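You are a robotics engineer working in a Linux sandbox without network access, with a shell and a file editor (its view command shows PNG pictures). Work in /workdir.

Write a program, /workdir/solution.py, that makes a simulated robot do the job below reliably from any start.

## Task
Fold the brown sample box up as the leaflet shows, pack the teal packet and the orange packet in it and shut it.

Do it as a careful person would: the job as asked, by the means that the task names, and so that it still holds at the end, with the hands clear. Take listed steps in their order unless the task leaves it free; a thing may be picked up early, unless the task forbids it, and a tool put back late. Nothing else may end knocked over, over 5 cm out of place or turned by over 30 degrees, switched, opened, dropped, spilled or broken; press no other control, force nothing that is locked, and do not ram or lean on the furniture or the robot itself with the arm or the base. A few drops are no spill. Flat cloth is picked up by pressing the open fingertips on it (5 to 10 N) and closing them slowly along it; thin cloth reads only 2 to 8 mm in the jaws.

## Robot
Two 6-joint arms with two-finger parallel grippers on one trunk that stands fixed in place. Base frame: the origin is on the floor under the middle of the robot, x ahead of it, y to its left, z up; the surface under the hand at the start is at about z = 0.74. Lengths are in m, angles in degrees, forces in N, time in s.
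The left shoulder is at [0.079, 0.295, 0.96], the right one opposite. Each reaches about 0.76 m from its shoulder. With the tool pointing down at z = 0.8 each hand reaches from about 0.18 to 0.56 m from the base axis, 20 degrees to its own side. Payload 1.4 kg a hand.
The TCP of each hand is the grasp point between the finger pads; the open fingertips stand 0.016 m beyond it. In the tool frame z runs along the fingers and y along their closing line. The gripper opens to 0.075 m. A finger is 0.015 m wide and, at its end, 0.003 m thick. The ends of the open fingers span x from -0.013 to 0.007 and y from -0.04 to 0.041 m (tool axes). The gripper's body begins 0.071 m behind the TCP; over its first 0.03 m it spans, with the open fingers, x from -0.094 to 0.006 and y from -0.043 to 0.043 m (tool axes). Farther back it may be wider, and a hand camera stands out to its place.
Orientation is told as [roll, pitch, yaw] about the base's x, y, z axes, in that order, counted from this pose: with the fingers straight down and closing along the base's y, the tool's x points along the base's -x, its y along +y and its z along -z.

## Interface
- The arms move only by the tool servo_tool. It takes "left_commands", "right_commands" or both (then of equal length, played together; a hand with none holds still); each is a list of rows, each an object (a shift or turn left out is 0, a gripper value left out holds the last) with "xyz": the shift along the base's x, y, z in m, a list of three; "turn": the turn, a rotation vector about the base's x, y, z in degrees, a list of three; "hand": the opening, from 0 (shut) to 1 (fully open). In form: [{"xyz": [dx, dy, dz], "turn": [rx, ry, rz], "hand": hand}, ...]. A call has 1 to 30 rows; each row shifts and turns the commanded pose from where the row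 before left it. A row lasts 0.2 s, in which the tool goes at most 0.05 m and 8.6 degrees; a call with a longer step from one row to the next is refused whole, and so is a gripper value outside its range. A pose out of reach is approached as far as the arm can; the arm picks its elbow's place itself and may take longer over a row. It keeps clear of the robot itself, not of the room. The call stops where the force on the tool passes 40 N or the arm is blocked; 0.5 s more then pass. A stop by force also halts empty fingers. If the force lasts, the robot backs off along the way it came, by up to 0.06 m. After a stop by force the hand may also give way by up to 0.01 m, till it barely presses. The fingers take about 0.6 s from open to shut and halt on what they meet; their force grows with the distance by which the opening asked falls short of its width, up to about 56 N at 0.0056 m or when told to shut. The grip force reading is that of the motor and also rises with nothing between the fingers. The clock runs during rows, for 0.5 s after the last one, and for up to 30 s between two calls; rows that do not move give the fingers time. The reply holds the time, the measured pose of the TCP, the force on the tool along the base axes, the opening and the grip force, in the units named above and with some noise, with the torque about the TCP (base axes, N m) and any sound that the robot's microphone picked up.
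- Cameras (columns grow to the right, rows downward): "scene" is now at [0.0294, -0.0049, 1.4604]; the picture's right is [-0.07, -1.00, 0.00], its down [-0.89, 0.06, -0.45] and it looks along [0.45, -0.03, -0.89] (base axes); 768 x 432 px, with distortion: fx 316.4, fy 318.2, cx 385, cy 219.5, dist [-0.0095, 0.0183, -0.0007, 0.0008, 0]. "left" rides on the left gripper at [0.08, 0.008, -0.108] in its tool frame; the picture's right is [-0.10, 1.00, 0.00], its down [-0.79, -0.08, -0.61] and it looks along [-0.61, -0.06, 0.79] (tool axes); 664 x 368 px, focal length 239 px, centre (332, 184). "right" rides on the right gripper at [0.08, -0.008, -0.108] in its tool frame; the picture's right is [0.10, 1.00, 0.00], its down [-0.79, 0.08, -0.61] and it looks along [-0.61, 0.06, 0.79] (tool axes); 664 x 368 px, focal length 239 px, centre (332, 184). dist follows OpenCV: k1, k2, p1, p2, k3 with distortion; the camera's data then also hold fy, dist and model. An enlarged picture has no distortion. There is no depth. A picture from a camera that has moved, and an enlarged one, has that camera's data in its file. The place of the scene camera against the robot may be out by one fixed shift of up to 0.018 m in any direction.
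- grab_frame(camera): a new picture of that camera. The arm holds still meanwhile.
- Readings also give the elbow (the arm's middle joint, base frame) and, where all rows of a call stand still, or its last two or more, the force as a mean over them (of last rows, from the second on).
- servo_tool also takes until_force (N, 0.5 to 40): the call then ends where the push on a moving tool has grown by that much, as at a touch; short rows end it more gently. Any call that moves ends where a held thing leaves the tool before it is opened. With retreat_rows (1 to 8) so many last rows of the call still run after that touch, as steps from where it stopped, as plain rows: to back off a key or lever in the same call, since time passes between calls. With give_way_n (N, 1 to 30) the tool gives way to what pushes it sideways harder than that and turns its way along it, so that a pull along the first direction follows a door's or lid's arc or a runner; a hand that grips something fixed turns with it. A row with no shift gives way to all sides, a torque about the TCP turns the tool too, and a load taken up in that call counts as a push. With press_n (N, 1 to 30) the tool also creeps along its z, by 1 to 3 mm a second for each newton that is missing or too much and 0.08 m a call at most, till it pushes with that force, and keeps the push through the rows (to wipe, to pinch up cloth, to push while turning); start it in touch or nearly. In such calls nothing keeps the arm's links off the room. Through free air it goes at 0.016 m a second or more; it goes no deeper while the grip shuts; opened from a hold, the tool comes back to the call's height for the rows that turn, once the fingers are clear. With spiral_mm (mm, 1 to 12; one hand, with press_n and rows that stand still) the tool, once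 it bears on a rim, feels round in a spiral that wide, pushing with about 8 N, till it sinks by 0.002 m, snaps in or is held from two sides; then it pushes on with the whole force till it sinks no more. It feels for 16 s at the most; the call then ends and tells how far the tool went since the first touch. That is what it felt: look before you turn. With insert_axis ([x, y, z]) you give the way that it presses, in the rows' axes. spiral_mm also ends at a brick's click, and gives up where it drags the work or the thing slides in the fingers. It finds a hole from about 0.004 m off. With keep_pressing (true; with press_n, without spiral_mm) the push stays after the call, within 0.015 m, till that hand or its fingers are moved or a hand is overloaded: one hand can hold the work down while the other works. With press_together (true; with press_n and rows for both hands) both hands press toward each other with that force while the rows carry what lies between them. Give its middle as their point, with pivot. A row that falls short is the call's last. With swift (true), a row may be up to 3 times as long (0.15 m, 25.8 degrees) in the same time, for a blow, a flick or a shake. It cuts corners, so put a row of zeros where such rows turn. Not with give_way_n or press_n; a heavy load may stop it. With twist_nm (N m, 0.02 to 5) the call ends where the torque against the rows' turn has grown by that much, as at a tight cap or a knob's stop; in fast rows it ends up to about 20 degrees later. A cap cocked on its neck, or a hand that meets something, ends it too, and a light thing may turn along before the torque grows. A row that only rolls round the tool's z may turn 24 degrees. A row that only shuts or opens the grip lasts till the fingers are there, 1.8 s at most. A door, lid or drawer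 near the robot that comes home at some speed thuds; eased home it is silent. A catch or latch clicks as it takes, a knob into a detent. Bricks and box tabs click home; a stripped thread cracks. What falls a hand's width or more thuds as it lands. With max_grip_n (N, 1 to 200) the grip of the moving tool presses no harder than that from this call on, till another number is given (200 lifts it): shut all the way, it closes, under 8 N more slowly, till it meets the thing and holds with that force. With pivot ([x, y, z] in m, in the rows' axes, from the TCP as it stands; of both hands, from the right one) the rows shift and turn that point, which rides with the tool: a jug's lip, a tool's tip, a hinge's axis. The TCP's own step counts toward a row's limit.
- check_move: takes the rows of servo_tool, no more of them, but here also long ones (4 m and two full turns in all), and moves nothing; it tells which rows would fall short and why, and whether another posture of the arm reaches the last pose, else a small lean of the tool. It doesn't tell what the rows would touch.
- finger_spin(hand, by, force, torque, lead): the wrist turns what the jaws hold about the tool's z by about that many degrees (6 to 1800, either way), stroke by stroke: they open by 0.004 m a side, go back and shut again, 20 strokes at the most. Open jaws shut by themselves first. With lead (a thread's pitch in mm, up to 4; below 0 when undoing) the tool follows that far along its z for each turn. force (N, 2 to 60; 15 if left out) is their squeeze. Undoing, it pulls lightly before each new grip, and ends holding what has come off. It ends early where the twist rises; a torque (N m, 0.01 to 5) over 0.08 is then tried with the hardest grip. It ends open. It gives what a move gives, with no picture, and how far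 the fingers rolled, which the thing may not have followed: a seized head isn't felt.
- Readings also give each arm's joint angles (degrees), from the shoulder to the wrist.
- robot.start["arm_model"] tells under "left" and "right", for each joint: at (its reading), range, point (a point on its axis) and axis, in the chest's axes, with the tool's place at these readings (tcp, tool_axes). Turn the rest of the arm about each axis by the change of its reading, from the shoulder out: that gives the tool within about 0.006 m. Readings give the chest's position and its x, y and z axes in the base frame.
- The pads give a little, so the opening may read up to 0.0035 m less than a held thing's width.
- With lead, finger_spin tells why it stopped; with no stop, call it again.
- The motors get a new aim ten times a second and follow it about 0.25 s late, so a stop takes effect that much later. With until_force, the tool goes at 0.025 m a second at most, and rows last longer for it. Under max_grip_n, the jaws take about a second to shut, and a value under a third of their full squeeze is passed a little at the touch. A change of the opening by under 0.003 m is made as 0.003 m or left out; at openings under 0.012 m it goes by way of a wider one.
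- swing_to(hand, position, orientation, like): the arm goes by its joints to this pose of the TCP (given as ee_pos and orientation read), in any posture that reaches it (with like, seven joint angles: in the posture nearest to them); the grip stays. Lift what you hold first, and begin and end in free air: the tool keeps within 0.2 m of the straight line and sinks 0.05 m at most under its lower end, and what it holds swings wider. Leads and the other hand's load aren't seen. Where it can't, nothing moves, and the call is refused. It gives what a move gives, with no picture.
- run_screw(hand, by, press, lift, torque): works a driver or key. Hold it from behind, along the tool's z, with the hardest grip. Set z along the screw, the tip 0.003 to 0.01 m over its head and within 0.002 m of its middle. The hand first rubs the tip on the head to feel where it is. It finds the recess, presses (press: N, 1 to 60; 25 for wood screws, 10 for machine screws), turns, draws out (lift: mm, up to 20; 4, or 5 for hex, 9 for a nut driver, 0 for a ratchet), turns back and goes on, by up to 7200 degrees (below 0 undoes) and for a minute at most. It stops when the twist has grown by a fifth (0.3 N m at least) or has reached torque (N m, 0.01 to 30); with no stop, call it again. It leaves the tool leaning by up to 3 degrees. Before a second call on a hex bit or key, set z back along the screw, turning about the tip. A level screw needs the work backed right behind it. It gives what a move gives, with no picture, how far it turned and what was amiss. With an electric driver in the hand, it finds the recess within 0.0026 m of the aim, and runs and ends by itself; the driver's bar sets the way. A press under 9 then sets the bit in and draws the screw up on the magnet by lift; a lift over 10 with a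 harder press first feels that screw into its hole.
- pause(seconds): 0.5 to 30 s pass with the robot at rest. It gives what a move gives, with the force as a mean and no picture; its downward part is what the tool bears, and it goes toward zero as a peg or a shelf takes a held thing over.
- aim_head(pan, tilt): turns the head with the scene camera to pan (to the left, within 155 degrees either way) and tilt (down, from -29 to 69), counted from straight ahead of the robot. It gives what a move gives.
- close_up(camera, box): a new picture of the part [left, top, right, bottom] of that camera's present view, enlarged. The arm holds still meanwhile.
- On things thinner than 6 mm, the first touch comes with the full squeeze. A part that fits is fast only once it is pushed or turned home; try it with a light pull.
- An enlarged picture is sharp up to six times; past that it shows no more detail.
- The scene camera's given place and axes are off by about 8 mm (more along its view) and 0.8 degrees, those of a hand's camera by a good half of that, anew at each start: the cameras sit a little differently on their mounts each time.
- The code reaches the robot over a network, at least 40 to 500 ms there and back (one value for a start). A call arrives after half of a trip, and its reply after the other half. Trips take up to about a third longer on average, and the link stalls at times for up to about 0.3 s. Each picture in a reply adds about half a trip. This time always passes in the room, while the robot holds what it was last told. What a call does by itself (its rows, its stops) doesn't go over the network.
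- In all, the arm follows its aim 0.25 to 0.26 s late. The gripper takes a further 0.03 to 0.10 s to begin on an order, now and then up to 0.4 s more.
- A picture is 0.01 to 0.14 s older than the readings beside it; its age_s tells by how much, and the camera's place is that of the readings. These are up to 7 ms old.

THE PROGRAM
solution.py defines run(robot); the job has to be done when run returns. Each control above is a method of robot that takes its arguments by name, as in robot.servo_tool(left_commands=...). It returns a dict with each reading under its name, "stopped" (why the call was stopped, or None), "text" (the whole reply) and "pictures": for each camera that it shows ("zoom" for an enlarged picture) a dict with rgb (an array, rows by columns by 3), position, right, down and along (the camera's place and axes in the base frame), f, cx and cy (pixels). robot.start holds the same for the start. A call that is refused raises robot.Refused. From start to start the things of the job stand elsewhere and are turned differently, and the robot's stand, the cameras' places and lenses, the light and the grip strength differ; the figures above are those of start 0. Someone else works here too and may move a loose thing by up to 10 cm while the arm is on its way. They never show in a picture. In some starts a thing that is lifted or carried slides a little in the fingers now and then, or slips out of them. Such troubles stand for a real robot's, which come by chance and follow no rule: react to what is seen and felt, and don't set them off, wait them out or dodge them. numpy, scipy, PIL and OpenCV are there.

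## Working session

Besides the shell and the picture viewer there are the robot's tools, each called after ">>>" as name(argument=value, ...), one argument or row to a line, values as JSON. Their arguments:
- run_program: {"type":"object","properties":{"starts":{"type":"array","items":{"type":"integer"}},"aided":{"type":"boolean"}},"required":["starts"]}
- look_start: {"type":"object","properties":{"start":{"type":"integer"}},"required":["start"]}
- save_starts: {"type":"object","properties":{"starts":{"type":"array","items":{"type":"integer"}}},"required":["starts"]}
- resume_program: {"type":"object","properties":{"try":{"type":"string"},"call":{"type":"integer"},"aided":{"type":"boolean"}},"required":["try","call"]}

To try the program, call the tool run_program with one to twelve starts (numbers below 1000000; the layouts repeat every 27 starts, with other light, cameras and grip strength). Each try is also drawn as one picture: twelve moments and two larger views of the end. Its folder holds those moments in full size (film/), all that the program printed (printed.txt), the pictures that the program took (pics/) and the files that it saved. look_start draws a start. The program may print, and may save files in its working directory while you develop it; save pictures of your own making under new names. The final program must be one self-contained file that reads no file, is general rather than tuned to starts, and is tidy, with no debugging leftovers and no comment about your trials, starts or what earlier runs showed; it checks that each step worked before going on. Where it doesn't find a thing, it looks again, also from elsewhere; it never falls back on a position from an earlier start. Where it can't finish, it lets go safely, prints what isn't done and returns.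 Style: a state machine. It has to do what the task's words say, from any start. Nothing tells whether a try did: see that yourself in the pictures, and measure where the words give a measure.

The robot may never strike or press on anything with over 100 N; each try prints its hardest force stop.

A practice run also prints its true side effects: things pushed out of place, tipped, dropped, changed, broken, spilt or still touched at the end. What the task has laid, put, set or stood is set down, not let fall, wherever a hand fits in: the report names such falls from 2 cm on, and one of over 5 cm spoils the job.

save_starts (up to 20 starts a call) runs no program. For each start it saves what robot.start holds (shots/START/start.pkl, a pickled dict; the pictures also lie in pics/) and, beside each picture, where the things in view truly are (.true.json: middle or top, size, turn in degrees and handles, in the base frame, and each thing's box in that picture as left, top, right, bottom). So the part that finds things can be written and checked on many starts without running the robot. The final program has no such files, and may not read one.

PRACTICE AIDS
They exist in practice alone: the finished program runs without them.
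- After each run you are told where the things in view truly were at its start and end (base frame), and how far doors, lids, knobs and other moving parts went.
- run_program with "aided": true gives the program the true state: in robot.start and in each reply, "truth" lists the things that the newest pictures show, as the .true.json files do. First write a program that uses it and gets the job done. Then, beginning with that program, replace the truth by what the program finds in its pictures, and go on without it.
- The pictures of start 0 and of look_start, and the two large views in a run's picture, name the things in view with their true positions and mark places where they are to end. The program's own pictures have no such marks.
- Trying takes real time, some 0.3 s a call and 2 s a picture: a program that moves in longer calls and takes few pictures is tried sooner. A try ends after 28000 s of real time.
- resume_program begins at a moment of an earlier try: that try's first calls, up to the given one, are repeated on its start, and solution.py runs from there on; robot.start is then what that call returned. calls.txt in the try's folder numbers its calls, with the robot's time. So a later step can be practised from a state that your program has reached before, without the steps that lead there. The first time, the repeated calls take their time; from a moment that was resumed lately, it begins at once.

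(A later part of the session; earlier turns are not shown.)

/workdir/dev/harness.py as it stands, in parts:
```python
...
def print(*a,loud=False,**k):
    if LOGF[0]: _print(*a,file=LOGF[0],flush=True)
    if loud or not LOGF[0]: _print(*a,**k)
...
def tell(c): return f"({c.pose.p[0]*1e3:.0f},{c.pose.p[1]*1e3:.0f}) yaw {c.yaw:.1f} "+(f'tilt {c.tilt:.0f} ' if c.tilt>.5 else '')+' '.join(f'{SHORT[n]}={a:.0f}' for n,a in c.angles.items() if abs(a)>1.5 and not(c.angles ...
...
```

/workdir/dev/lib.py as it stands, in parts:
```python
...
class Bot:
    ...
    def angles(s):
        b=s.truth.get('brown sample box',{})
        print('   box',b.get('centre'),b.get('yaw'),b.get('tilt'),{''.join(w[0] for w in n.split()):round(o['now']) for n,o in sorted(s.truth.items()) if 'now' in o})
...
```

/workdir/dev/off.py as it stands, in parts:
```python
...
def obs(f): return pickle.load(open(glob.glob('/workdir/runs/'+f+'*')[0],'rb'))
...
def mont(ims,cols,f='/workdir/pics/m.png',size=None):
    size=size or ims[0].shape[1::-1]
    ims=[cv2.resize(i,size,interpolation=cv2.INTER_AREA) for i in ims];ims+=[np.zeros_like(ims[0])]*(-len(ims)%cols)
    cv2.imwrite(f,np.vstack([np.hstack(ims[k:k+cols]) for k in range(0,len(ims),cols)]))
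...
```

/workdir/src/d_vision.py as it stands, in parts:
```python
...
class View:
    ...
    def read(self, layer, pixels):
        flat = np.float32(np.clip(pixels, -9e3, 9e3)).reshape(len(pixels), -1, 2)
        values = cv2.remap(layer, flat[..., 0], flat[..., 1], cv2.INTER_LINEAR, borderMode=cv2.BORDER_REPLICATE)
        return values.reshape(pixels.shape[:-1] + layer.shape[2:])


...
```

```bash
cd /workdir; sed -n '/lock_front/,$p' runs/072_start7/log.txt | grep -v "moved [01],0" | cut -c1-150
```

```text
=== 356 t=711 real=881 lock_front (418,-195) yaw -164.3 s+=85 fe+=89 be+=91 s-=85 fe-=91 be-=93 f=44
 [356] carry to [ 0.42  -0.167] 165
 [356] pinch right side+ (23, 0, 0, -1)
 [373] look m=0.64/282 moved 3,0 err 6.1 -6.8 -1.0 r[,0,-3,,0]
 [412] insist [-2.  1.  4.] lead 7 (416,-163) yaw 165.5 s+=84 fe+=90 be+=91 s-=84 fe-=92 be-=93 f=78 t=31
 [417] insist [-1. -9.  7.] lead 33 (416,-163) yaw 165.5 s+=84 fe+=90 be+=91 s-=84 fe-=92 be-=93 f=77 t=34
 [422] insist [ -3. -19.  10.] lead 36 (417,-165) yaw 164.4 s+=84 fe+=85 be+=91 s-=84 fe-=92 be-=93 f=63 t=48 i=5
TROUBLE [423] lock_front: the inner wall did not fold down []
     l err [ 7.2 13.  50.5] [ 4.7 -2.3 -0.9] w 0.0161 F [-8.3, 10.7, 21.2]
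     r err [ 0.2 -2.7 12.8] [ 0.  -0.2 -0.7] w 0.0 F [-0.1, 0.2, 10.3]
lock_front: the inner wall did not fold down
=== 423 t=814 real=1022 recover (418,-165) yaw 164.3 s+=78 fe+=86 be+=91 s-=84 fe-=92 be-=93 f=76 t=35 i=4
=== 438 t=843 real=1052 square_side (418,-191) yaw 160.1 s+=78 fe+=86 be+=91 s-=84 fe-=92 be-=92 f=43 t=31
 [438] carry to [ 0.38  -0.127] 150
 [438] pinch right side+ (23, 0, 0, -1)
 [457] look m=0.65/243 moved 6,0 err 7.0 -5.8 -1.3 t=15/31 i=18/1 r[,2,-2,-1]
 [457] pinch right side+ (28, 0, 20, -1)
 [473] held 60 (405,-132) yaw 150.2 tilt 3 s+=92 fe+=88 be+=91 s-=84 fe-=92 be-=92 f=43 t=31
 [480] look m=0.64/361 moved 23,1 err 7.2 -6.5 -1.2 s+=87/86 t=15/31 i=18/1 r[,1,-1,,0]
=== 480 t=961 real=1202 lock_front (399,-127) yaw 149.9 s+=86 fe+=88 be+=91 s-=84 fe-=92 be-=92 f=43 t=31
 [513] insist [-1. -0.  1.] lead 21 (400,-127) yaw 149.9 s+=90 fe+=90 be+=91 s-=90 fe-=90 be-=92 f=88 t=97 i=36
 [515] insist [-1.  2.  5.] lead 0 (400,-127) yaw 150.0 s+=90 fe+=90 be+=91 s-=90 fe-=90 be-=92 f=88 t=98 i=45
   !! 517 servo_tool ['stopped in row 1 (left hand): the held thing left the tool; the comman']
 [519] insist [-6.  0. -1.] lead 11 (400,-128) yaw 149.5 s+=90 fe+=90 be+=91 s-=90 fe-=90 be-=92 f=89 t=97 i=61
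 [526] look m=0.61/378 moved 7,1 err 7.8 -6.2 -1.3 l[1,4,0] r[,1,-2,,0]
   !! 543 servo_tool ['heard: click, click']
 [551] look m=0.57/489 moved 3,6 err 7.4 -6.4 -1.2 l[,0,-3,,1] r[-1,,2,,0]
=== 551 t=1048 real=1347 raise_back (405,-136) yaw 142.4 be+=91 be-=92
 [551] carry to [ 0.38  -0.127] -150
 [551] pinch right side+ (23, 0, 0, -1)
 [570] look m=0.66/235 moved 5,0 err 7.8 -7.4 -1.3 r[,2,-1,,0]
 [570] pinch right side+ (23, -25, -30, 1)
 [586] held 10 (405,-163) yaw -149.2 tilt 88 b=82 l=4
=== 592 t=1130 real=1450 raise_wing (375,-114) yaw -148.9 b=38
 [592] pinch right wing+ (22, -20, 30, 1)
 [611] look m=0.47/351 moved 4,0 err 7.7 -7.2 -0.8 w+=54/57 r[-3,,1,-1]
=== 611 t=1160 real=1485 raise_wing (379,-116) yaw -149.3 b=38 w+=57
 [611] carry to [ 0.38  -0.127] -30
 [611] pinch right side+ (23, 0, 0, 1)
 [631] look m=0.55/414 moved 5,1 err 6.7 -6.8 -1.0 r[-1,-1,-2]
 [631] pinch left wing- (22, 5, -45, -1)
 [649] look m=0.57/392 moved 8,1 err 6.7 -7.3 -1.2 w-=54/54 l[,0,-1,-1] r[0,0,0]
=== 649 t=1218 real=1560 square_wing (379,-127) yaw -28.6 b=38 w+=56 w-=54
 [649] carry to [ 0.38  -0.127] -75
 [649] pinch right side+ (23, 0, 0, 1)
 [666] look m=0.53/566 moved 4,1 err 7.3 -6.9 -1.2 l[-1,-1,,0] r[0,2,0]
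 [682] insist [26.  3.  9.] lead 15 (383,-113) yaw -73.7 tilt 36 b=36 w+=116 w-=54
 [683] held 8 (383,-113) yaw -73.7 tilt 36 b=36 w+=115 w-=54
 [696] look m=0.61/327 moved 5,0 err 6.5 -7.2 -1.0 l[-1,-2,,1] r[-2,-4,,0]
 [705] insist [-12.  -0.   4.] lead 15 (387,-110) yaw -73.3 tilt 36 b=36 w+=66 w-=165
 [706] held 8 (387,-110) yaw -73.4 tilt 36 b=36 w+=66 w-=168
 [712] look m=0.57/407 moved 1,1 err 5.5 -7.3 -1.2 w-=100/100 l[-1,,0,,1] r[-2,,4,-2]
=== 712 t=1350 real=1722 lay_flat (386,-111) yaw -73.2 tilt 36 b=36 w+=66 w-=100
 [712] pinch right side- (23, 0, 45, -1)
 [717] look m=0.51/251 moved 2,1 err 3.6 -7.6 -1.5 TILT 39/36 b=40/36 w+=70/66 r[-1,-1,,3]
   !! 731 servo_tool ['right hand out of reach, approached as far as the arm can: row 3 (row ']
TROUBLE [731] lay_flat: a move was cut short (out of reach) ['let_go', 'withdraw', 'follow', 'drive', 'play']
     l err [-2.8 -1.4 -0.6] [0.2 0.3 0.2] w 0.0749 F [2.5, 2.5, 0.1]
     r err [0. 0. 0.] [0. 0. 0.] w 0.0339 F [3.5, 2.4, -4.0]
lay_flat: a move was cut short (out of reach)
=== 731 t=1382 real=1750 recover (369,-115) yaw -73.7 b=36 w+=66 w-=100
=== 741 t=1402 real=1771 square_wing (369,-115) yaw -73.7 b=36 w+=66 w-=100
 [748] look m=0.52/407 moved 4,0 err 7.3 -7.1 -1.2 fl=-5/1 l[,0,-2,,2] r[-1,-3,-1]
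 [755] insist [28. -3. -0.] lead 4 (384,-113) yaw -73.7 tilt 36 b=36 w+=94 w-=96
 [756] held 20 (384,-113) yaw -73.7 tilt 36 b=36 w+=94 w-=96
 [762] look m=0.52/447 moved 2,1 err 9.0 -7.2 -1.4 fl=-3/1 w+=67/66 l[,2,,0,-2] r[0,2,0]
=== 762 t=1461 real=1843 lay_flat (383,-113) yaw -73.2 tilt 36 b=36 w+=66 w-=96
 [762] pinch right side+ (23, 0, -30, 1)
 [768] look m=0.45/424 moved 3,2 err 11.6 -7.2 -1.3 TILT 32/36 b=29/36 r[,3,-1,-1]
 [782] look m=0.52/423 moved 4,0 err 7.3 -7.4 -1.3 fl=-4/1 r[-2,,0,-1]
=== 782 t=1493 real=1874 square_wing (380,-112) yaw -73.2 b=35 w+=66 w-=96
 [782] carry to [ 0.38  -0.127] -90
 [782] pinch right side+ (23, 0, 0, 1)
 [797] look m=0.51/374 moved 4,0 err 7.2 -7.7 -1.3 fl=-4/1 r[0,0,0]
 [805] look m=0.49/396 moved 9,1 err 9.9 -7.9 -1.3 TILT 32/35 b=31/35 l[,2,-2,,1] r[,1,-4,,0]
 [812] insist [25.  4.  5.] lead 0 (395,-122) yaw -87.7 tilt 35 b=35 w+=83 w-=96
 [814] held 40 (395,-122) yaw -87.7 tilt 35 b=35 w+=83 w-=96
 [820] look m=0.46/460 moved 4,2 err 12.1 -7.9 -1.1 TILT 31/35 b=30/35 w+=66/66 l[1,0,0] r[1,2,0]
=== 820 t=1598 real=2014 lay_flat (393,-122) yaw -87.1 tilt 35 b=35 w+=66 w-=96
 [820] pinch left side- (23, 0, 45, -1)
 [824] look m=0.49/388 moved 1,1 err 13.1 -8.2 -1.3 TILT 30/35 s-=94/89 b=29/35 l[,1,-4,-3] r[,1,-4,-1]
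 [837] look m=0.53/383 moved 3,1 err 6.7 -7.2 -1.5 l[0,2,0] r[-2,,4,-1]
=== 837 t=1619 real=2037 square_wing (389,-126) yaw -87.9 b=35 w+=66 w-=96
 [843] look m=0.50/391 moved 7,1 err 8.9 -7.9 -1.5 TILT 33/35 l[,0,-2,,0] r[,0,-4,,0]
   ?? settle right left 4.3mm 0.5deg [ 0.   0.   0.8 -0.6  0.   0.3]
 [851] insist [23.  1.  3.] lead 4 (408,-125) yaw -87.0 tilt 35 b=35 w+=83 w-=96
 [854] held 68 (408,-124) yaw -87.0 tilt 35 b=35 w+=83 w-=96
 [860] look m=0.47/470 moved 6,2 err 11.1 -8.4 -1.3 TILT 32/35 b=31/35 w+=67/66 l[,1,-1,,0] r[2,2,1]
=== 860 t=1718 real=2171 lay_flat (407,-124) yaw -86.6 tilt 35 b=35 w+=66 w-=96
 [860] pinch left side- (23, 0, 45, -1)
 [864] look m=0.50/387 moved 1,1 err 11.6 -8.5 -1.3 TILT 31/35 b=30/35 l[-1,-3,-3] r[-1,-4,-2]
   ?? settle left left 2.9mm 0.3deg [ 0.1 -0.1 -0.4  0.2 -0.   0.1]
 [879] look m=0.53/390 moved 2,1 err 6.8 -7.5 -1.4 l[0,1,0] r[-1,,3,,0]
=== 879 t=1740 real=2195 square_wing (404,-127) yaw -87.1 b=36 w+=66 w-=96
 [885] look m=0.54/390 moved 7,1 err 7.7 -8.2 -1.3 l[-2,-2,,0] r[-1,-3,-1]
   ?? settle right left 3.2mm 0.3deg [ 0.1  0.2  0.3 -0.2  0.1 -0. ]
 [892] insist [14. -3. -0.] lead 0 (423,-114) yaw -87.0 tilt 35 b=35 w+=82 w-=96
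 [896] held 104 (423,-114) yaw -87.2 tilt 35 b=35 w+=82 w-=96
 [902] look m=0.47/455 moved 14,2 err 10.4 -8.3 -1.5 TILT 33/35 w+=67/66 l[,1,-1,,1] r[1,2,0]
=== 902 t=1874 real=2357 lay_flat (421,-114) yaw -86.5 tilt 35 b=35 w+=66 w-=96
 [902] pinch right side+ (23, 0, -30, 1)
 [908] look m=0.45/390 moved 1,1 err 11.6 -8.5 -1.2 TILT 32/35 s+=95/90 b=31/35 r[,3,-1,-2]
 [923] look m=0.50/395 moved 4,0 err 7.4 -8.2 -1.2 r[-2,-1,-1]
=== 923 t=1906 real=2387 square_wing (413,-112) yaw -86.6 b=35 w+=66 w-=96
 [931] look m=0.54/349 moved 5,1 err 8.5 -8.4 -1.4 l[-1,-3,,1] r[-2,-4,-2]
 [936] insist [11.  1.  6.] lead 15 (429,-114) yaw -85.3 tilt 35 b=35 w+=172 w-=96
 [941] held 148 (430,-114) yaw -85.0 tilt 35 b=35 w+=172 w-=96
 [947] look m=0.56/409 moved 5,3 err 10.2 -8.4 -1.0 TILT 33/35 w+=105/104 l[2,1,0] r[,3,,5,-1]
=== 947 t=2096 real=2618 lay_flat (429,-114) yaw -84.2 tilt 35 b=35 w+=104 w-=96
 [947] pinch right side- (23, 0, 45, -1)
 [965] look m=0.52/256 moved 5,0 err 6.1 -8.0 -1.3 r[,0,,1,-1]
=== 965 t=2124 real=2646 bend_flap (425,-111) yaw -84.3 b=35 w+=104 w-=96
 [965] carry to [ 0.42  -0.127] -45
 [965] pinch right side+ (23, 0, 0, 1)
 [970] look m=0.52/386 moved 2,0 err 7.7 -8.7 -1.2 r[,0,-1,,1]
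 [979] look m=0.55/422 moved 2,0 err 7.5 -7.9 -1.1 r[,1,-3,-1]
 [979] pinch left flap (22, -20, 45, -1)
   ?? settle left left 8.0mm 1.0deg [ 0.   0.9 -0.1  0.1  0.2 -0. ]
 [1003] look m=0.56/504 moved 8,0 err 7.8 -8.4 -1.0 fl=52/52 l[-1,-4,,0] r[0,0,0]
=== 1003 t=2178 real=2699 bend_lid (409,-123) yaw -44.5 b=34 fl=52 w+=104 w-=96
 [1003] carry to [ 0.42  -0.127] -150
 [1003] pinch right side+ (23, 0, 0, 1)
 [1024] look m=0.50/542 moved 2,0 err 7.6 -8.6 -1.3 l[-2,-4,,0] r[0,2,1]
 [1024] pinch right wing+ (19, 0, 45, -1)
 [1041] held 15 (420,-126) yaw -149.5 tilt 34 b=34 l=68 fl=52 w+=103 w-=96
 [1048] look m=0.60/351 moved 3,2 err 7.5 -8.4 -1.3 l=38/38 r[,0,-1,,0]
=== 1048 t=2274 real=2812 pack (417,-117) yaw -150.6 b=35 l=38 fl=52 w+=99 w-=96
   ?? settle left left 7.3mm 1.4deg [ 0.1 -0.1  0.7  0.7 -0.4 -0.1]
 [1088] look m=0.52/383 moved 5,2 err 7.5 -8.2 -1.2 l[-1,-1,-1] r[0,0,0]
=== 1091 t=2334 real=2866 pack (412,-119) yaw -149.2 b=35 l=38 fl=52 w+=99 w-=96
=== 1094 t=2336 real=2868 draw_near (412,-119) yaw -149.2 b=35 l=38 fl=52 w+=99 w-=96
=== 1104 t=2356 real=2883 pack (412,-119) yaw -149.3 b=35 l=38 fl=52 w+=99 w-=96
 [1107] carry to [ 0.38  -0.047] -180
 [1107] pinch right side+ (29, 0, -15, -1)
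   ?? settle right left 3.2mm 0.3deg [-0.  -0.1  0.5 -0.2  0.   0.1]
 [1128] look m=0.66/185 moved 4,0 err 9.1 -4.6 -1.3 r[,0,,0,-2]
   ?? settle left left 9.1mm 0.8deg [ 0.1  0.4  1.2 -0.8 -0.1  0.3]
TROUBLE [1144] pack: the left arm cannot reach that far ['pick_up', 'follow', 'path_through']
     l err [-0.9  1.2 -2.2] [0.1 0.5 0.2] w 0.0469 F [0.2, -0.6, -0.9]
     r err [-7.4  5.4  0.6] [-0.2  0.3 -0.1] w 0.0749 F [2.1, -2.5, 0.3]
pack: the left arm cannot reach that far
=== 1144 t=2424 real=2946 recover (373,-38) yaw -179.3 b=36 l=37 fl=52 w+=99 w-=96
TROUBLE [1145] recover: the left arm cannot reach there ['free_hands', 'bring', 'travel']
     l err [ -2.8   1.6 -11.8] [0.  1.  0.2] w 0.0469 F [-9.4, 5.5, -2.6]
     r err [-7.4  5.4  0.6] [-0.2  0.3 -0.1] w 0.0749 F [2.3, -1.8, 1.6]
recover: the left arm cannot reach there
=== 1145 t=2426 real=2948 recover (373,-38) yaw -179.3 b=36 l=37 fl=52 w+=99 w-=96
END 1145 real=2948 survey calibrate first_sidex2 second_side square_sidex2 turn_earx4 raise_front lock_front recover square_side lock_front raise_back
```

```bash
cd /workdir; sed -n '444,472p' runs/072_start1/calls.txt | cut -c1-220; grep -v "^ \[.*look" runs/071_start5/printed.txt | cut -c1-150 | tail -42; ls runs/072_start1/pics | tail -30 | tr '\n' ' '
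```

```text
444 951.3 s servo_tool
445 952.2 s servo_tool
446 953.7 s servo_tool
447 954.7 s servo_tool
448 956.3 s servo_tool
449 963.9 s servo_tool
450 964.2 s close_up
451 964.6 s grab_frame
452 965.1 s grab_frame
453 966.6 s servo_tool
454 967.6 s servo_tool
455 968.5 s servo_tool
456 971.7 s servo_tool
457 973.5 s servo_tool
458 975.6 s servo_tool
459 977.8 s servo_tool
460 979.6 s servo_tool
461 982.1 s servo_tool
462 983.5 s servo_tool
463 985.1 s servo_tool
464 986.3 s servo_tool
465 988.4 s servo_tool
466 990.0 s servo_tool
467 992.0 s servo_tool
468 993.6 s servo_tool
469 995.0 s servo_tool
470 996.0 s servo_tool
471 997.6 s servo_tool
472 999.4 s servo_tool
 [289] carry to [ 0.42  -0.158] 150
 [289] pinch right side+ (23, 0, 0, -1)
 [327] insist [ 3. -1. -2.] lead 45 (418,-163) yaw 149.3 s+=90 fe+=90 be+=91 s-=91 fe-=92 be-=93 f=88 t=96 i=31
   !! 329 servo_tool ['stopped in row 3 (left hand): the held thing left the tool; the comman']
 [330] insist [ 2. -2.  2.] lead 4 (420,-164) yaw 148.8 s+=90 fe+=90 be+=91 s-=91 fe-=90 be-=93 f=88 t=97 i=42
   !! 332 servo_tool ['stopped in row 3 (left hand): the held thing left the tool; the comman']
 [334] insist [-2. -3.  0.] lead 11 (420,-165) yaw 148.5 s+=90 fe+=90 be+=91 s-=91 fe-=90 be-=93 f=89 t=97 i=59
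 [337] right [ 38. 131.  45.] [ 42. 134.  43.] [90, 70, 110] [ 0.  1. -5.] 0 0.0 38.1
 [339] right [-57. -60.  66.] [-56. -58.  63.] [90, 70, 110] [ 6.  3. -1.] 0 0.0 37.5
 [342] right [-56. -59.  46.] [-56. -58.  37.] [90, 70, 110] [6. 5. 7.] 0 0.0 38.0
 [343] right [-56. -59.  46.] [-56. -58.  27.] [90, 70, 110] [1. 2. 9.] 0 0.0 37.9
   !! 344 servo_tool ['heard: click, click']
 [344] left [ 23. -58.  14.] [ 25. -59.   5.] [90, 81, 98] [-4.  1.  0.] 0 0.0126 0.1
=== 347 t=811 raise_back
455_left.json 455_left.png 456_right.json 456_right.png 499_zoom.json 499_zoom.png 500_left.json 500_left.png 501_right.json 501_right.png 528_scene.json 528_scene.png 529_zoom.json 529_zoom.png 532_zoom.json 532_zoom.png 533_left.json 533_left.png 534_right.json 534_right.png 537_scene.json 537_scene.png 538_zoom.json 538_zoom.png 541_zoom.json 541_zoom.png 542_left.json 542_left.png 543_right.json 543_right.png 
```

```bash
cd /workdir; cat > /tmp/v.py <<'EOF'
exec(open('/workdir/dev/off.py').read())
views,exp,a,k,t,fresh=obs('072_start1/obs_0452');print(tell(t),t.angles['front'],t.angles['top'],t.angles['inner'],fresh)
ims=[cv2.resize(v.rgb[...,::-1],(900,500)) for v in views]+[cv2.resize(cv2.imread(sorted(glob.glob('/workdir/runs/072_start1/film/*'))[-2]),(900,500))]
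mont(ims,2)
EOF
python3 /tmp/v.py
```

```text
(423,-110) yaw -136.2 be+=90 be-=94 90.3 69.0 111.0 {'inside', 'lid', 'back wall', 'teal packet', 'wall top', 'left front ear', 'orange packet', 'right front ear', 'brown sample box', 'left back ear', 'left side', 'right lid wing', 'right side', 'right back ear', 'front wall', 'inner wall'}
```

View /workdir/pics/m.png

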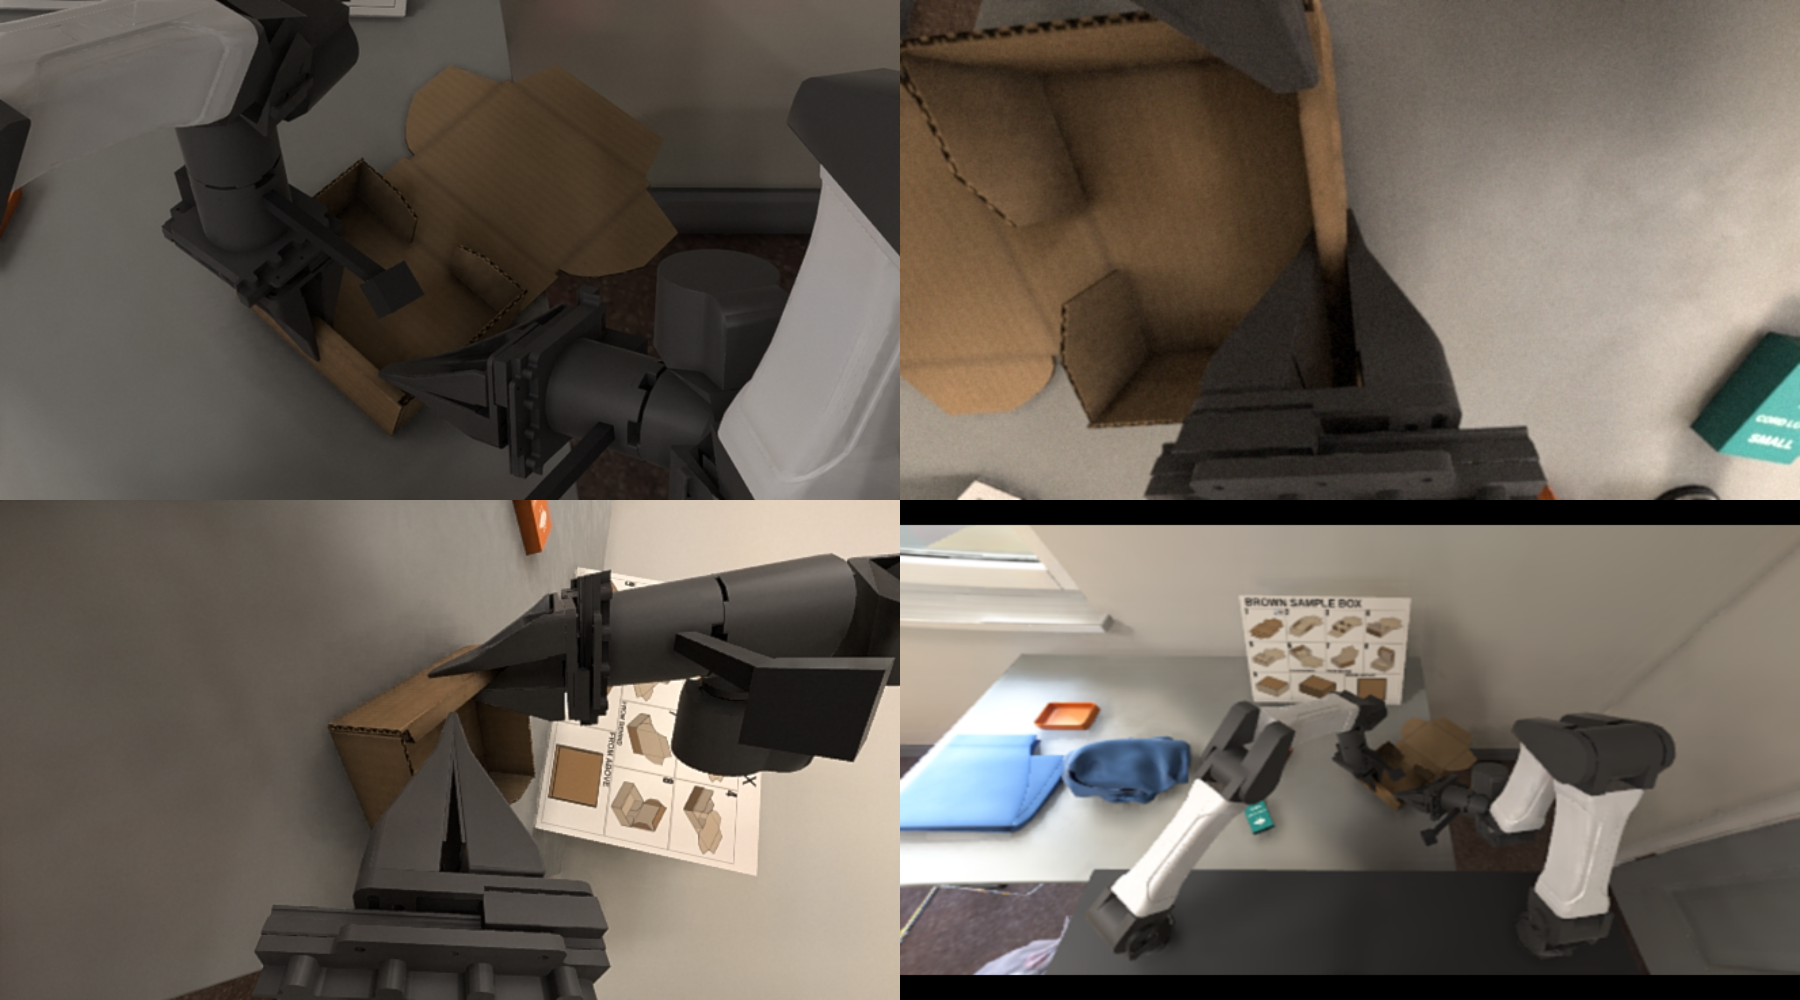

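```bash
cd /workdir; cut -c1-170 runs/072_start4/log.txt; sed -n '1,/square_side/p' runs/072_start5/log.txt | cut -c1-150;  sed -n '1,/square_side/p' runs/072_start7/log.txt | cut -c1-150
```

```text
=== 9 t=7 real=11 calibrate (395,-80) yaw 65.0 
  cal 19 L [-2.2 -0.6  0.9 -2.8  1.1  0.2] [-0.1 -1.7 -0.9] R [-3.3  0.2  0.9  1.9  1.1  4.3] [ 3.8 -0.5 -0.9] head [-10.9  13.8  13.2] miss [1.9 0.9 2.3 2.4 0.4 3.  2.6 
 [51] blank (391,-92) yaw 62.6  | T (395,-80) yaw 65.0 
=== 51 t=109 real=100 first_side (395,-80) yaw 65.0 
 [64] look m=0.45/456 moved 11,2 err -5.1 -12.0 -2.0 r[1,2,0]
=== 64 t=132 real=121 first_side (403,-124) yaw 62.7 
 [77] look m=0.44/475 moved 7,0 err -5.4 -11.9 -2.3 r[1,2,1]
=== 77 t=152 real=139 first_side (406,-134) yaw 62.5 
 [77] pinch right side- (23, -35, 0, 1)
 [82] look m=0.47/372 moved 0,0 err -5.6 -11.9 -2.2 r[0,2,2]
 [97] look m=0.47/383 moved 9,0 err -4.0 -12.0 -2.0 s-=47/49 r[,2,,1,-1]
=== 97 t=180 real=179 second_side (405,-95) yaw 62.5 s-=49
=== 97 t=180 real=179 square_side (405,-95) yaw 62.5 s-=49
 [97] carry to [ 0.42  -0.122] -135
 [97] pinch right side- (23, -25, -15, 1)
 [102] look m=0.49/401 moved 0,0 err -4.3 -12.2 -2.0 r[,0,-1,,0]
 [114] look m=0.48/414 moved 3,0 err -4.2 -11.7 -1.9 r[-3,,6,,0]
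TROUBLE [114] square_side: the left hand has no good grip on the side- ['prepare', 'arrange', 'carry', 'carry', 'grasp']
     l err [-1.9 -3.1 -5.3] [-1.3  0.9  0.4] w 0.0749 F [-0.8, -0.8, -0.2]
     r err [0.7 2.1 4.2] [ 0.4 -0.7 -0. ] w 0.0338 F [-5.0, 0.5, 0.0]
square_side: the left hand has no good grip on the side-
=== 114 t=204 real=206 recover (414,-99) yaw 127.8 s-=47
 [123] look m=0.44/641 moved 0,0 err -4.1 -11.8 -1.9 l[1,1,0] r[0,0,1]
=== 123 t=223 real=224 second_side (414,-99) yaw 127.8 s-=47
=== 123 t=223 real=224 square_side (414,-99) yaw 127.8 s-=47
 [123] pinch right side- (28, 0, -20, 1)
 [128] look m=0.48/419 moved 0,0 err -4.2 -11.7 -1.9 r[,2,-1,,1]
 [140] held 60 (412,-96) yaw 129.6 s-=144 fe-=-17 be-=-17
 [147] look m=0.39/399 moved 6,1 err -4.0 -11.6 -2.1 s-=84/86 r[-2,,0,-3]
=== 147 t=318 real=344 second_side (408,-97) yaw 129.1 s-=86 fe-=-6 be-=-7
 [147] carry to [ 0.44  -0.102] 175
 [147] pinch right side- (23, 0, -15, 1)
 [152] look m=0.47/428 moved 0,0 err -4.0 -11.4 -2.0 r[0,2,0]
 [166] look m=0.47/396 moved 3,0 err -4.1 -12.5 -1.9 r[-2,,0,-2]
 [166] carry to [ 0.38  -0.162] -120
 [166] pinch right side- (23, 0, 0, -1)
 [172] look m=0.47/404 moved 0,0 err -4.1 -12.5 -1.9 r[-3,,3,-1]
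   ?? settle right left 3.9mm 0.6deg [-0.1  0.1  0.4  0.1  0.  -0. ]
 [187] look m=0.55/332 moved 1,1 err -6.7 -11.3 -2.3 r[,3,-3,-1]
 [187] pinch left side- (23, 0, 45, -1)
 [192] look m=0.49/506 moved 0,0 err -6.8 -11.2 -2.2 l[0,0,0] r[2,1,1]
   ?? settle left left 3.4mm 0.5deg [ 0.1  0.1  0.2  0.1 -0.   0.1]
 [204] look m=0.54/549 moved 25,20 err -7.8 -10.0 -1.9 s-=70/63 l[-2,,0,,1] r[-1,,2,,1]
TROUBLE [204] second_side: the right hand has no good grip on the side+ ['grasp']
     l err [-0.8  2.  -2.8] [0.4 0.  0.1] w 0.0019 F [-6.4, 5.1, -1.8]
     r err [ 1.3 -2.5  0.2] [-0.4 -0.5  0. ] w 0.0749 F [2.2, -2.5, 1.1]
second_side: the right hand has no good grip on the side+
=== 204 t=400 real=427 recover (393,-152) yaw -125.8 tilt 27 s-=63 fe-=-6 be-=-7
 [217] look m=0.52/735 moved 0,0 err -6.2 -11.2 -2.0 l[2,1,0] r[3,1,1]
=== 217 t=433 real=458 second_side (397,-145) yaw -125.3 s-=71 fe-=-6 be-=-7
 [217] pinch left side- (23, 0, 45, -1)
 [221] look m=0.56/646 moved 0,0 err -6.1 -11.0 -2.0 l[1,1,0] r[0,0,0]
 [234] look m=0.49/566 moved 12,11 err -8.1 -10.5 -2.3 l[-1,,1,,1] r[0,3,3]
TROUBLE [234] second_side: the right hand has no good grip on the side+ ['grasp']
     l err [-1.1  0.4 -0. ] [0.1 0.  0.3] w 0.0019 F [-7.7, 5.3, -0.5]
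     r err [ 2.   0.7 -1.1] [ 0.1 -0.  -0.1] w 0.0749 F [-4.9, 4.1, -2.4]
second_side: the right hand has no good grip on the side+
=== 234 t=456 real=485 recover (402,-152) yaw -128.5 tilt 21 s-=60 fe-=-6 be-=-7
 [247] look m=0.47/705 moved 0,0 err -6.4 -11.3 -2.1 l[2,2,0] r[1,0,1]
=== 247 t=488 real=516 second_side (402,-149) yaw -128.5 s-=69 fe-=-6 be-=-7
 [247] pinch left side- (23, 0, 45, -1)
 [251] look m=0.50/641 moved 0,0 err -6.5 -11.3 -2.1 l[1,1,0] r[0,0,0]
 [264] look m=0.54/592 moved 13,9 err -7.9 -10.8 -2.1 l[1,2,0] r[0,3,3]
TROUBLE [264] second_side: the right hand has no good grip on the side+ ['grasp']
     l err [-0.8  0.8 -2.4] [ 0.6  0.3 -0.1] w 0.0019 F [-8.7, 7.6, -0.6]
     r err [-1.6  1.1  0. ] [-0.5  0.2  0.3] w 0.0749 F [-0.5, 2.6, -0.2]
second_side: the right hand has no good grip on the side+
=== 264 t=510 real=543 recover (408,-153) yaw -131.6 tilt 21 s-=60 fe-=-6 be-=-7
END 264 real=543 survey calibrate first_sidex3 second_side square_side recover second_side square_side second_side recover second_side recover second_side | (400,-163) ya
=== 6 t=5 real=7 calibrate (483,-129) yaw -102.0 
  cal 19 L [ 1.2  0.5 -0.   1.   1.6 -0.3] [ 0.8 -1.   1.2] R [ 1.1 -0.2  0.3 -3.   1.1 -2.3] [-1.9 -7.2 -4.5] head [-14.3   8.2   7.8] miss [1.  2.3 
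 [49] blank (488,-118) yaw -100.9  | T (483,-129) yaw -102.0 
=== 49 t=115 real=103 first_side (483,-129) yaw -102.0 
 [60] look m=0.42/494 moved 11,2 err 6.2 10.7 1.5 r[1,2,0]
=== 60 t=137 real=127 first_side (438,-180) yaw -100.3 
 [60] pinch right side+ (23, -20, 0, 1)
 [65] look m=0.40/424 moved 0,0 err 6.1 10.8 1.5 r[0,1,0]
 [80] look m=0.43/441 moved 4,0 err 5.6 10.4 1.2 s+=50/50 r[1,2,0]
=== 80 t=165 real=165 second_side (439,-146) yaw -100.5 s+=50
 [80] pinch right side+ (23, 0, -15, 1)
 [85] look m=0.45/454 moved 0,0 err 5.6 10.3 1.2 r[,0,-2,,0]
 [96] look m=0.43/575 moved 9,8 err 4.9 10.7 1.3 l[-1,-1,,2] r[-1,,2,,1]
 [96] pinch left side- (23, -20, 40, -1)
 [100] look m=0.41/516 moved 2,1 err 5.5 10.4 1.7 s-=4/0 l[,2,-2,,4] r[,1,-2,,0]
 [119] look m=0.41/559 moved 14,0 err 6.2 10.1 1.5 s-=48/48 l[-1,,3,-4] r[-2,,4,-2]
=== 119 t=222 real=249 square_side (443,-166) yaw -97.9 s+=47 s-=48
=== 6 t=4 real=7 calibrate (444,-118) yaw -78.4 
  cal 19 L [-0.5 -0.7  0.9 -3.6 -0.6  2.5] [-1.9 -0.2  2.5] R [-1.2 -0.7  0.9 -1.6 -0.  -0.6] [ 1.4 -5.8 -8.9] head [-0.7  3.4  0.8] miss [0.7 4.  1.7
 [50] blank (451,-125) yaw -79.9  | T (444,-118) yaw -78.4 
=== 50 t=103 real=95 first_side (444,-118) yaw -78.4 
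 [62] look m=0.45/469 moved 8,2 err 5.3 -7.6 -1.1 r[0,1,1]
=== 62 t=122 real=115 first_side (429,-178) yaw -76.5 
 [62] pinch right side+ (23, 35, -30, 1)
 [67] look m=0.41/451 moved 0,0 err 5.5 -7.5 -1.1 r[2,0,0]
 [81] look m=0.44/467 moved 2,0 err 5.9 -7.7 -1.1 s+=52/51 r[-1,,1,-1]
=== 81 t=148 real=148 second_side (431,-147) yaw -76.6 s+=51
 [81] pinch right side+ (23, 0, -30, 1)
 [86] look m=0.49/453 moved 0,0 err 6.0 -7.6 -1.1 r[,1,-1,,0]
 [98] look m=0.47/578 moved 12,8 err 4.8 -8.0 -1.1 l[-2,-1,,1] r[-1,,0,,1]
 [98] pinch left side- (23, 20, 30, 1)
 [103] look m=0.45/503 moved 1,0 err 4.0 -7.9 -1.0 l[0,0,1] r[,0,-1,,1]
 [124] look m=0.45/523 moved 12,0 err 5.6 -8.0 -1.0 s-=49/49 l[,0,,0,-1] r[1,3,1]
=== 124 t=212 real=238 square_side (440,-165) yaw -73.7 s+=49 s-=49
```

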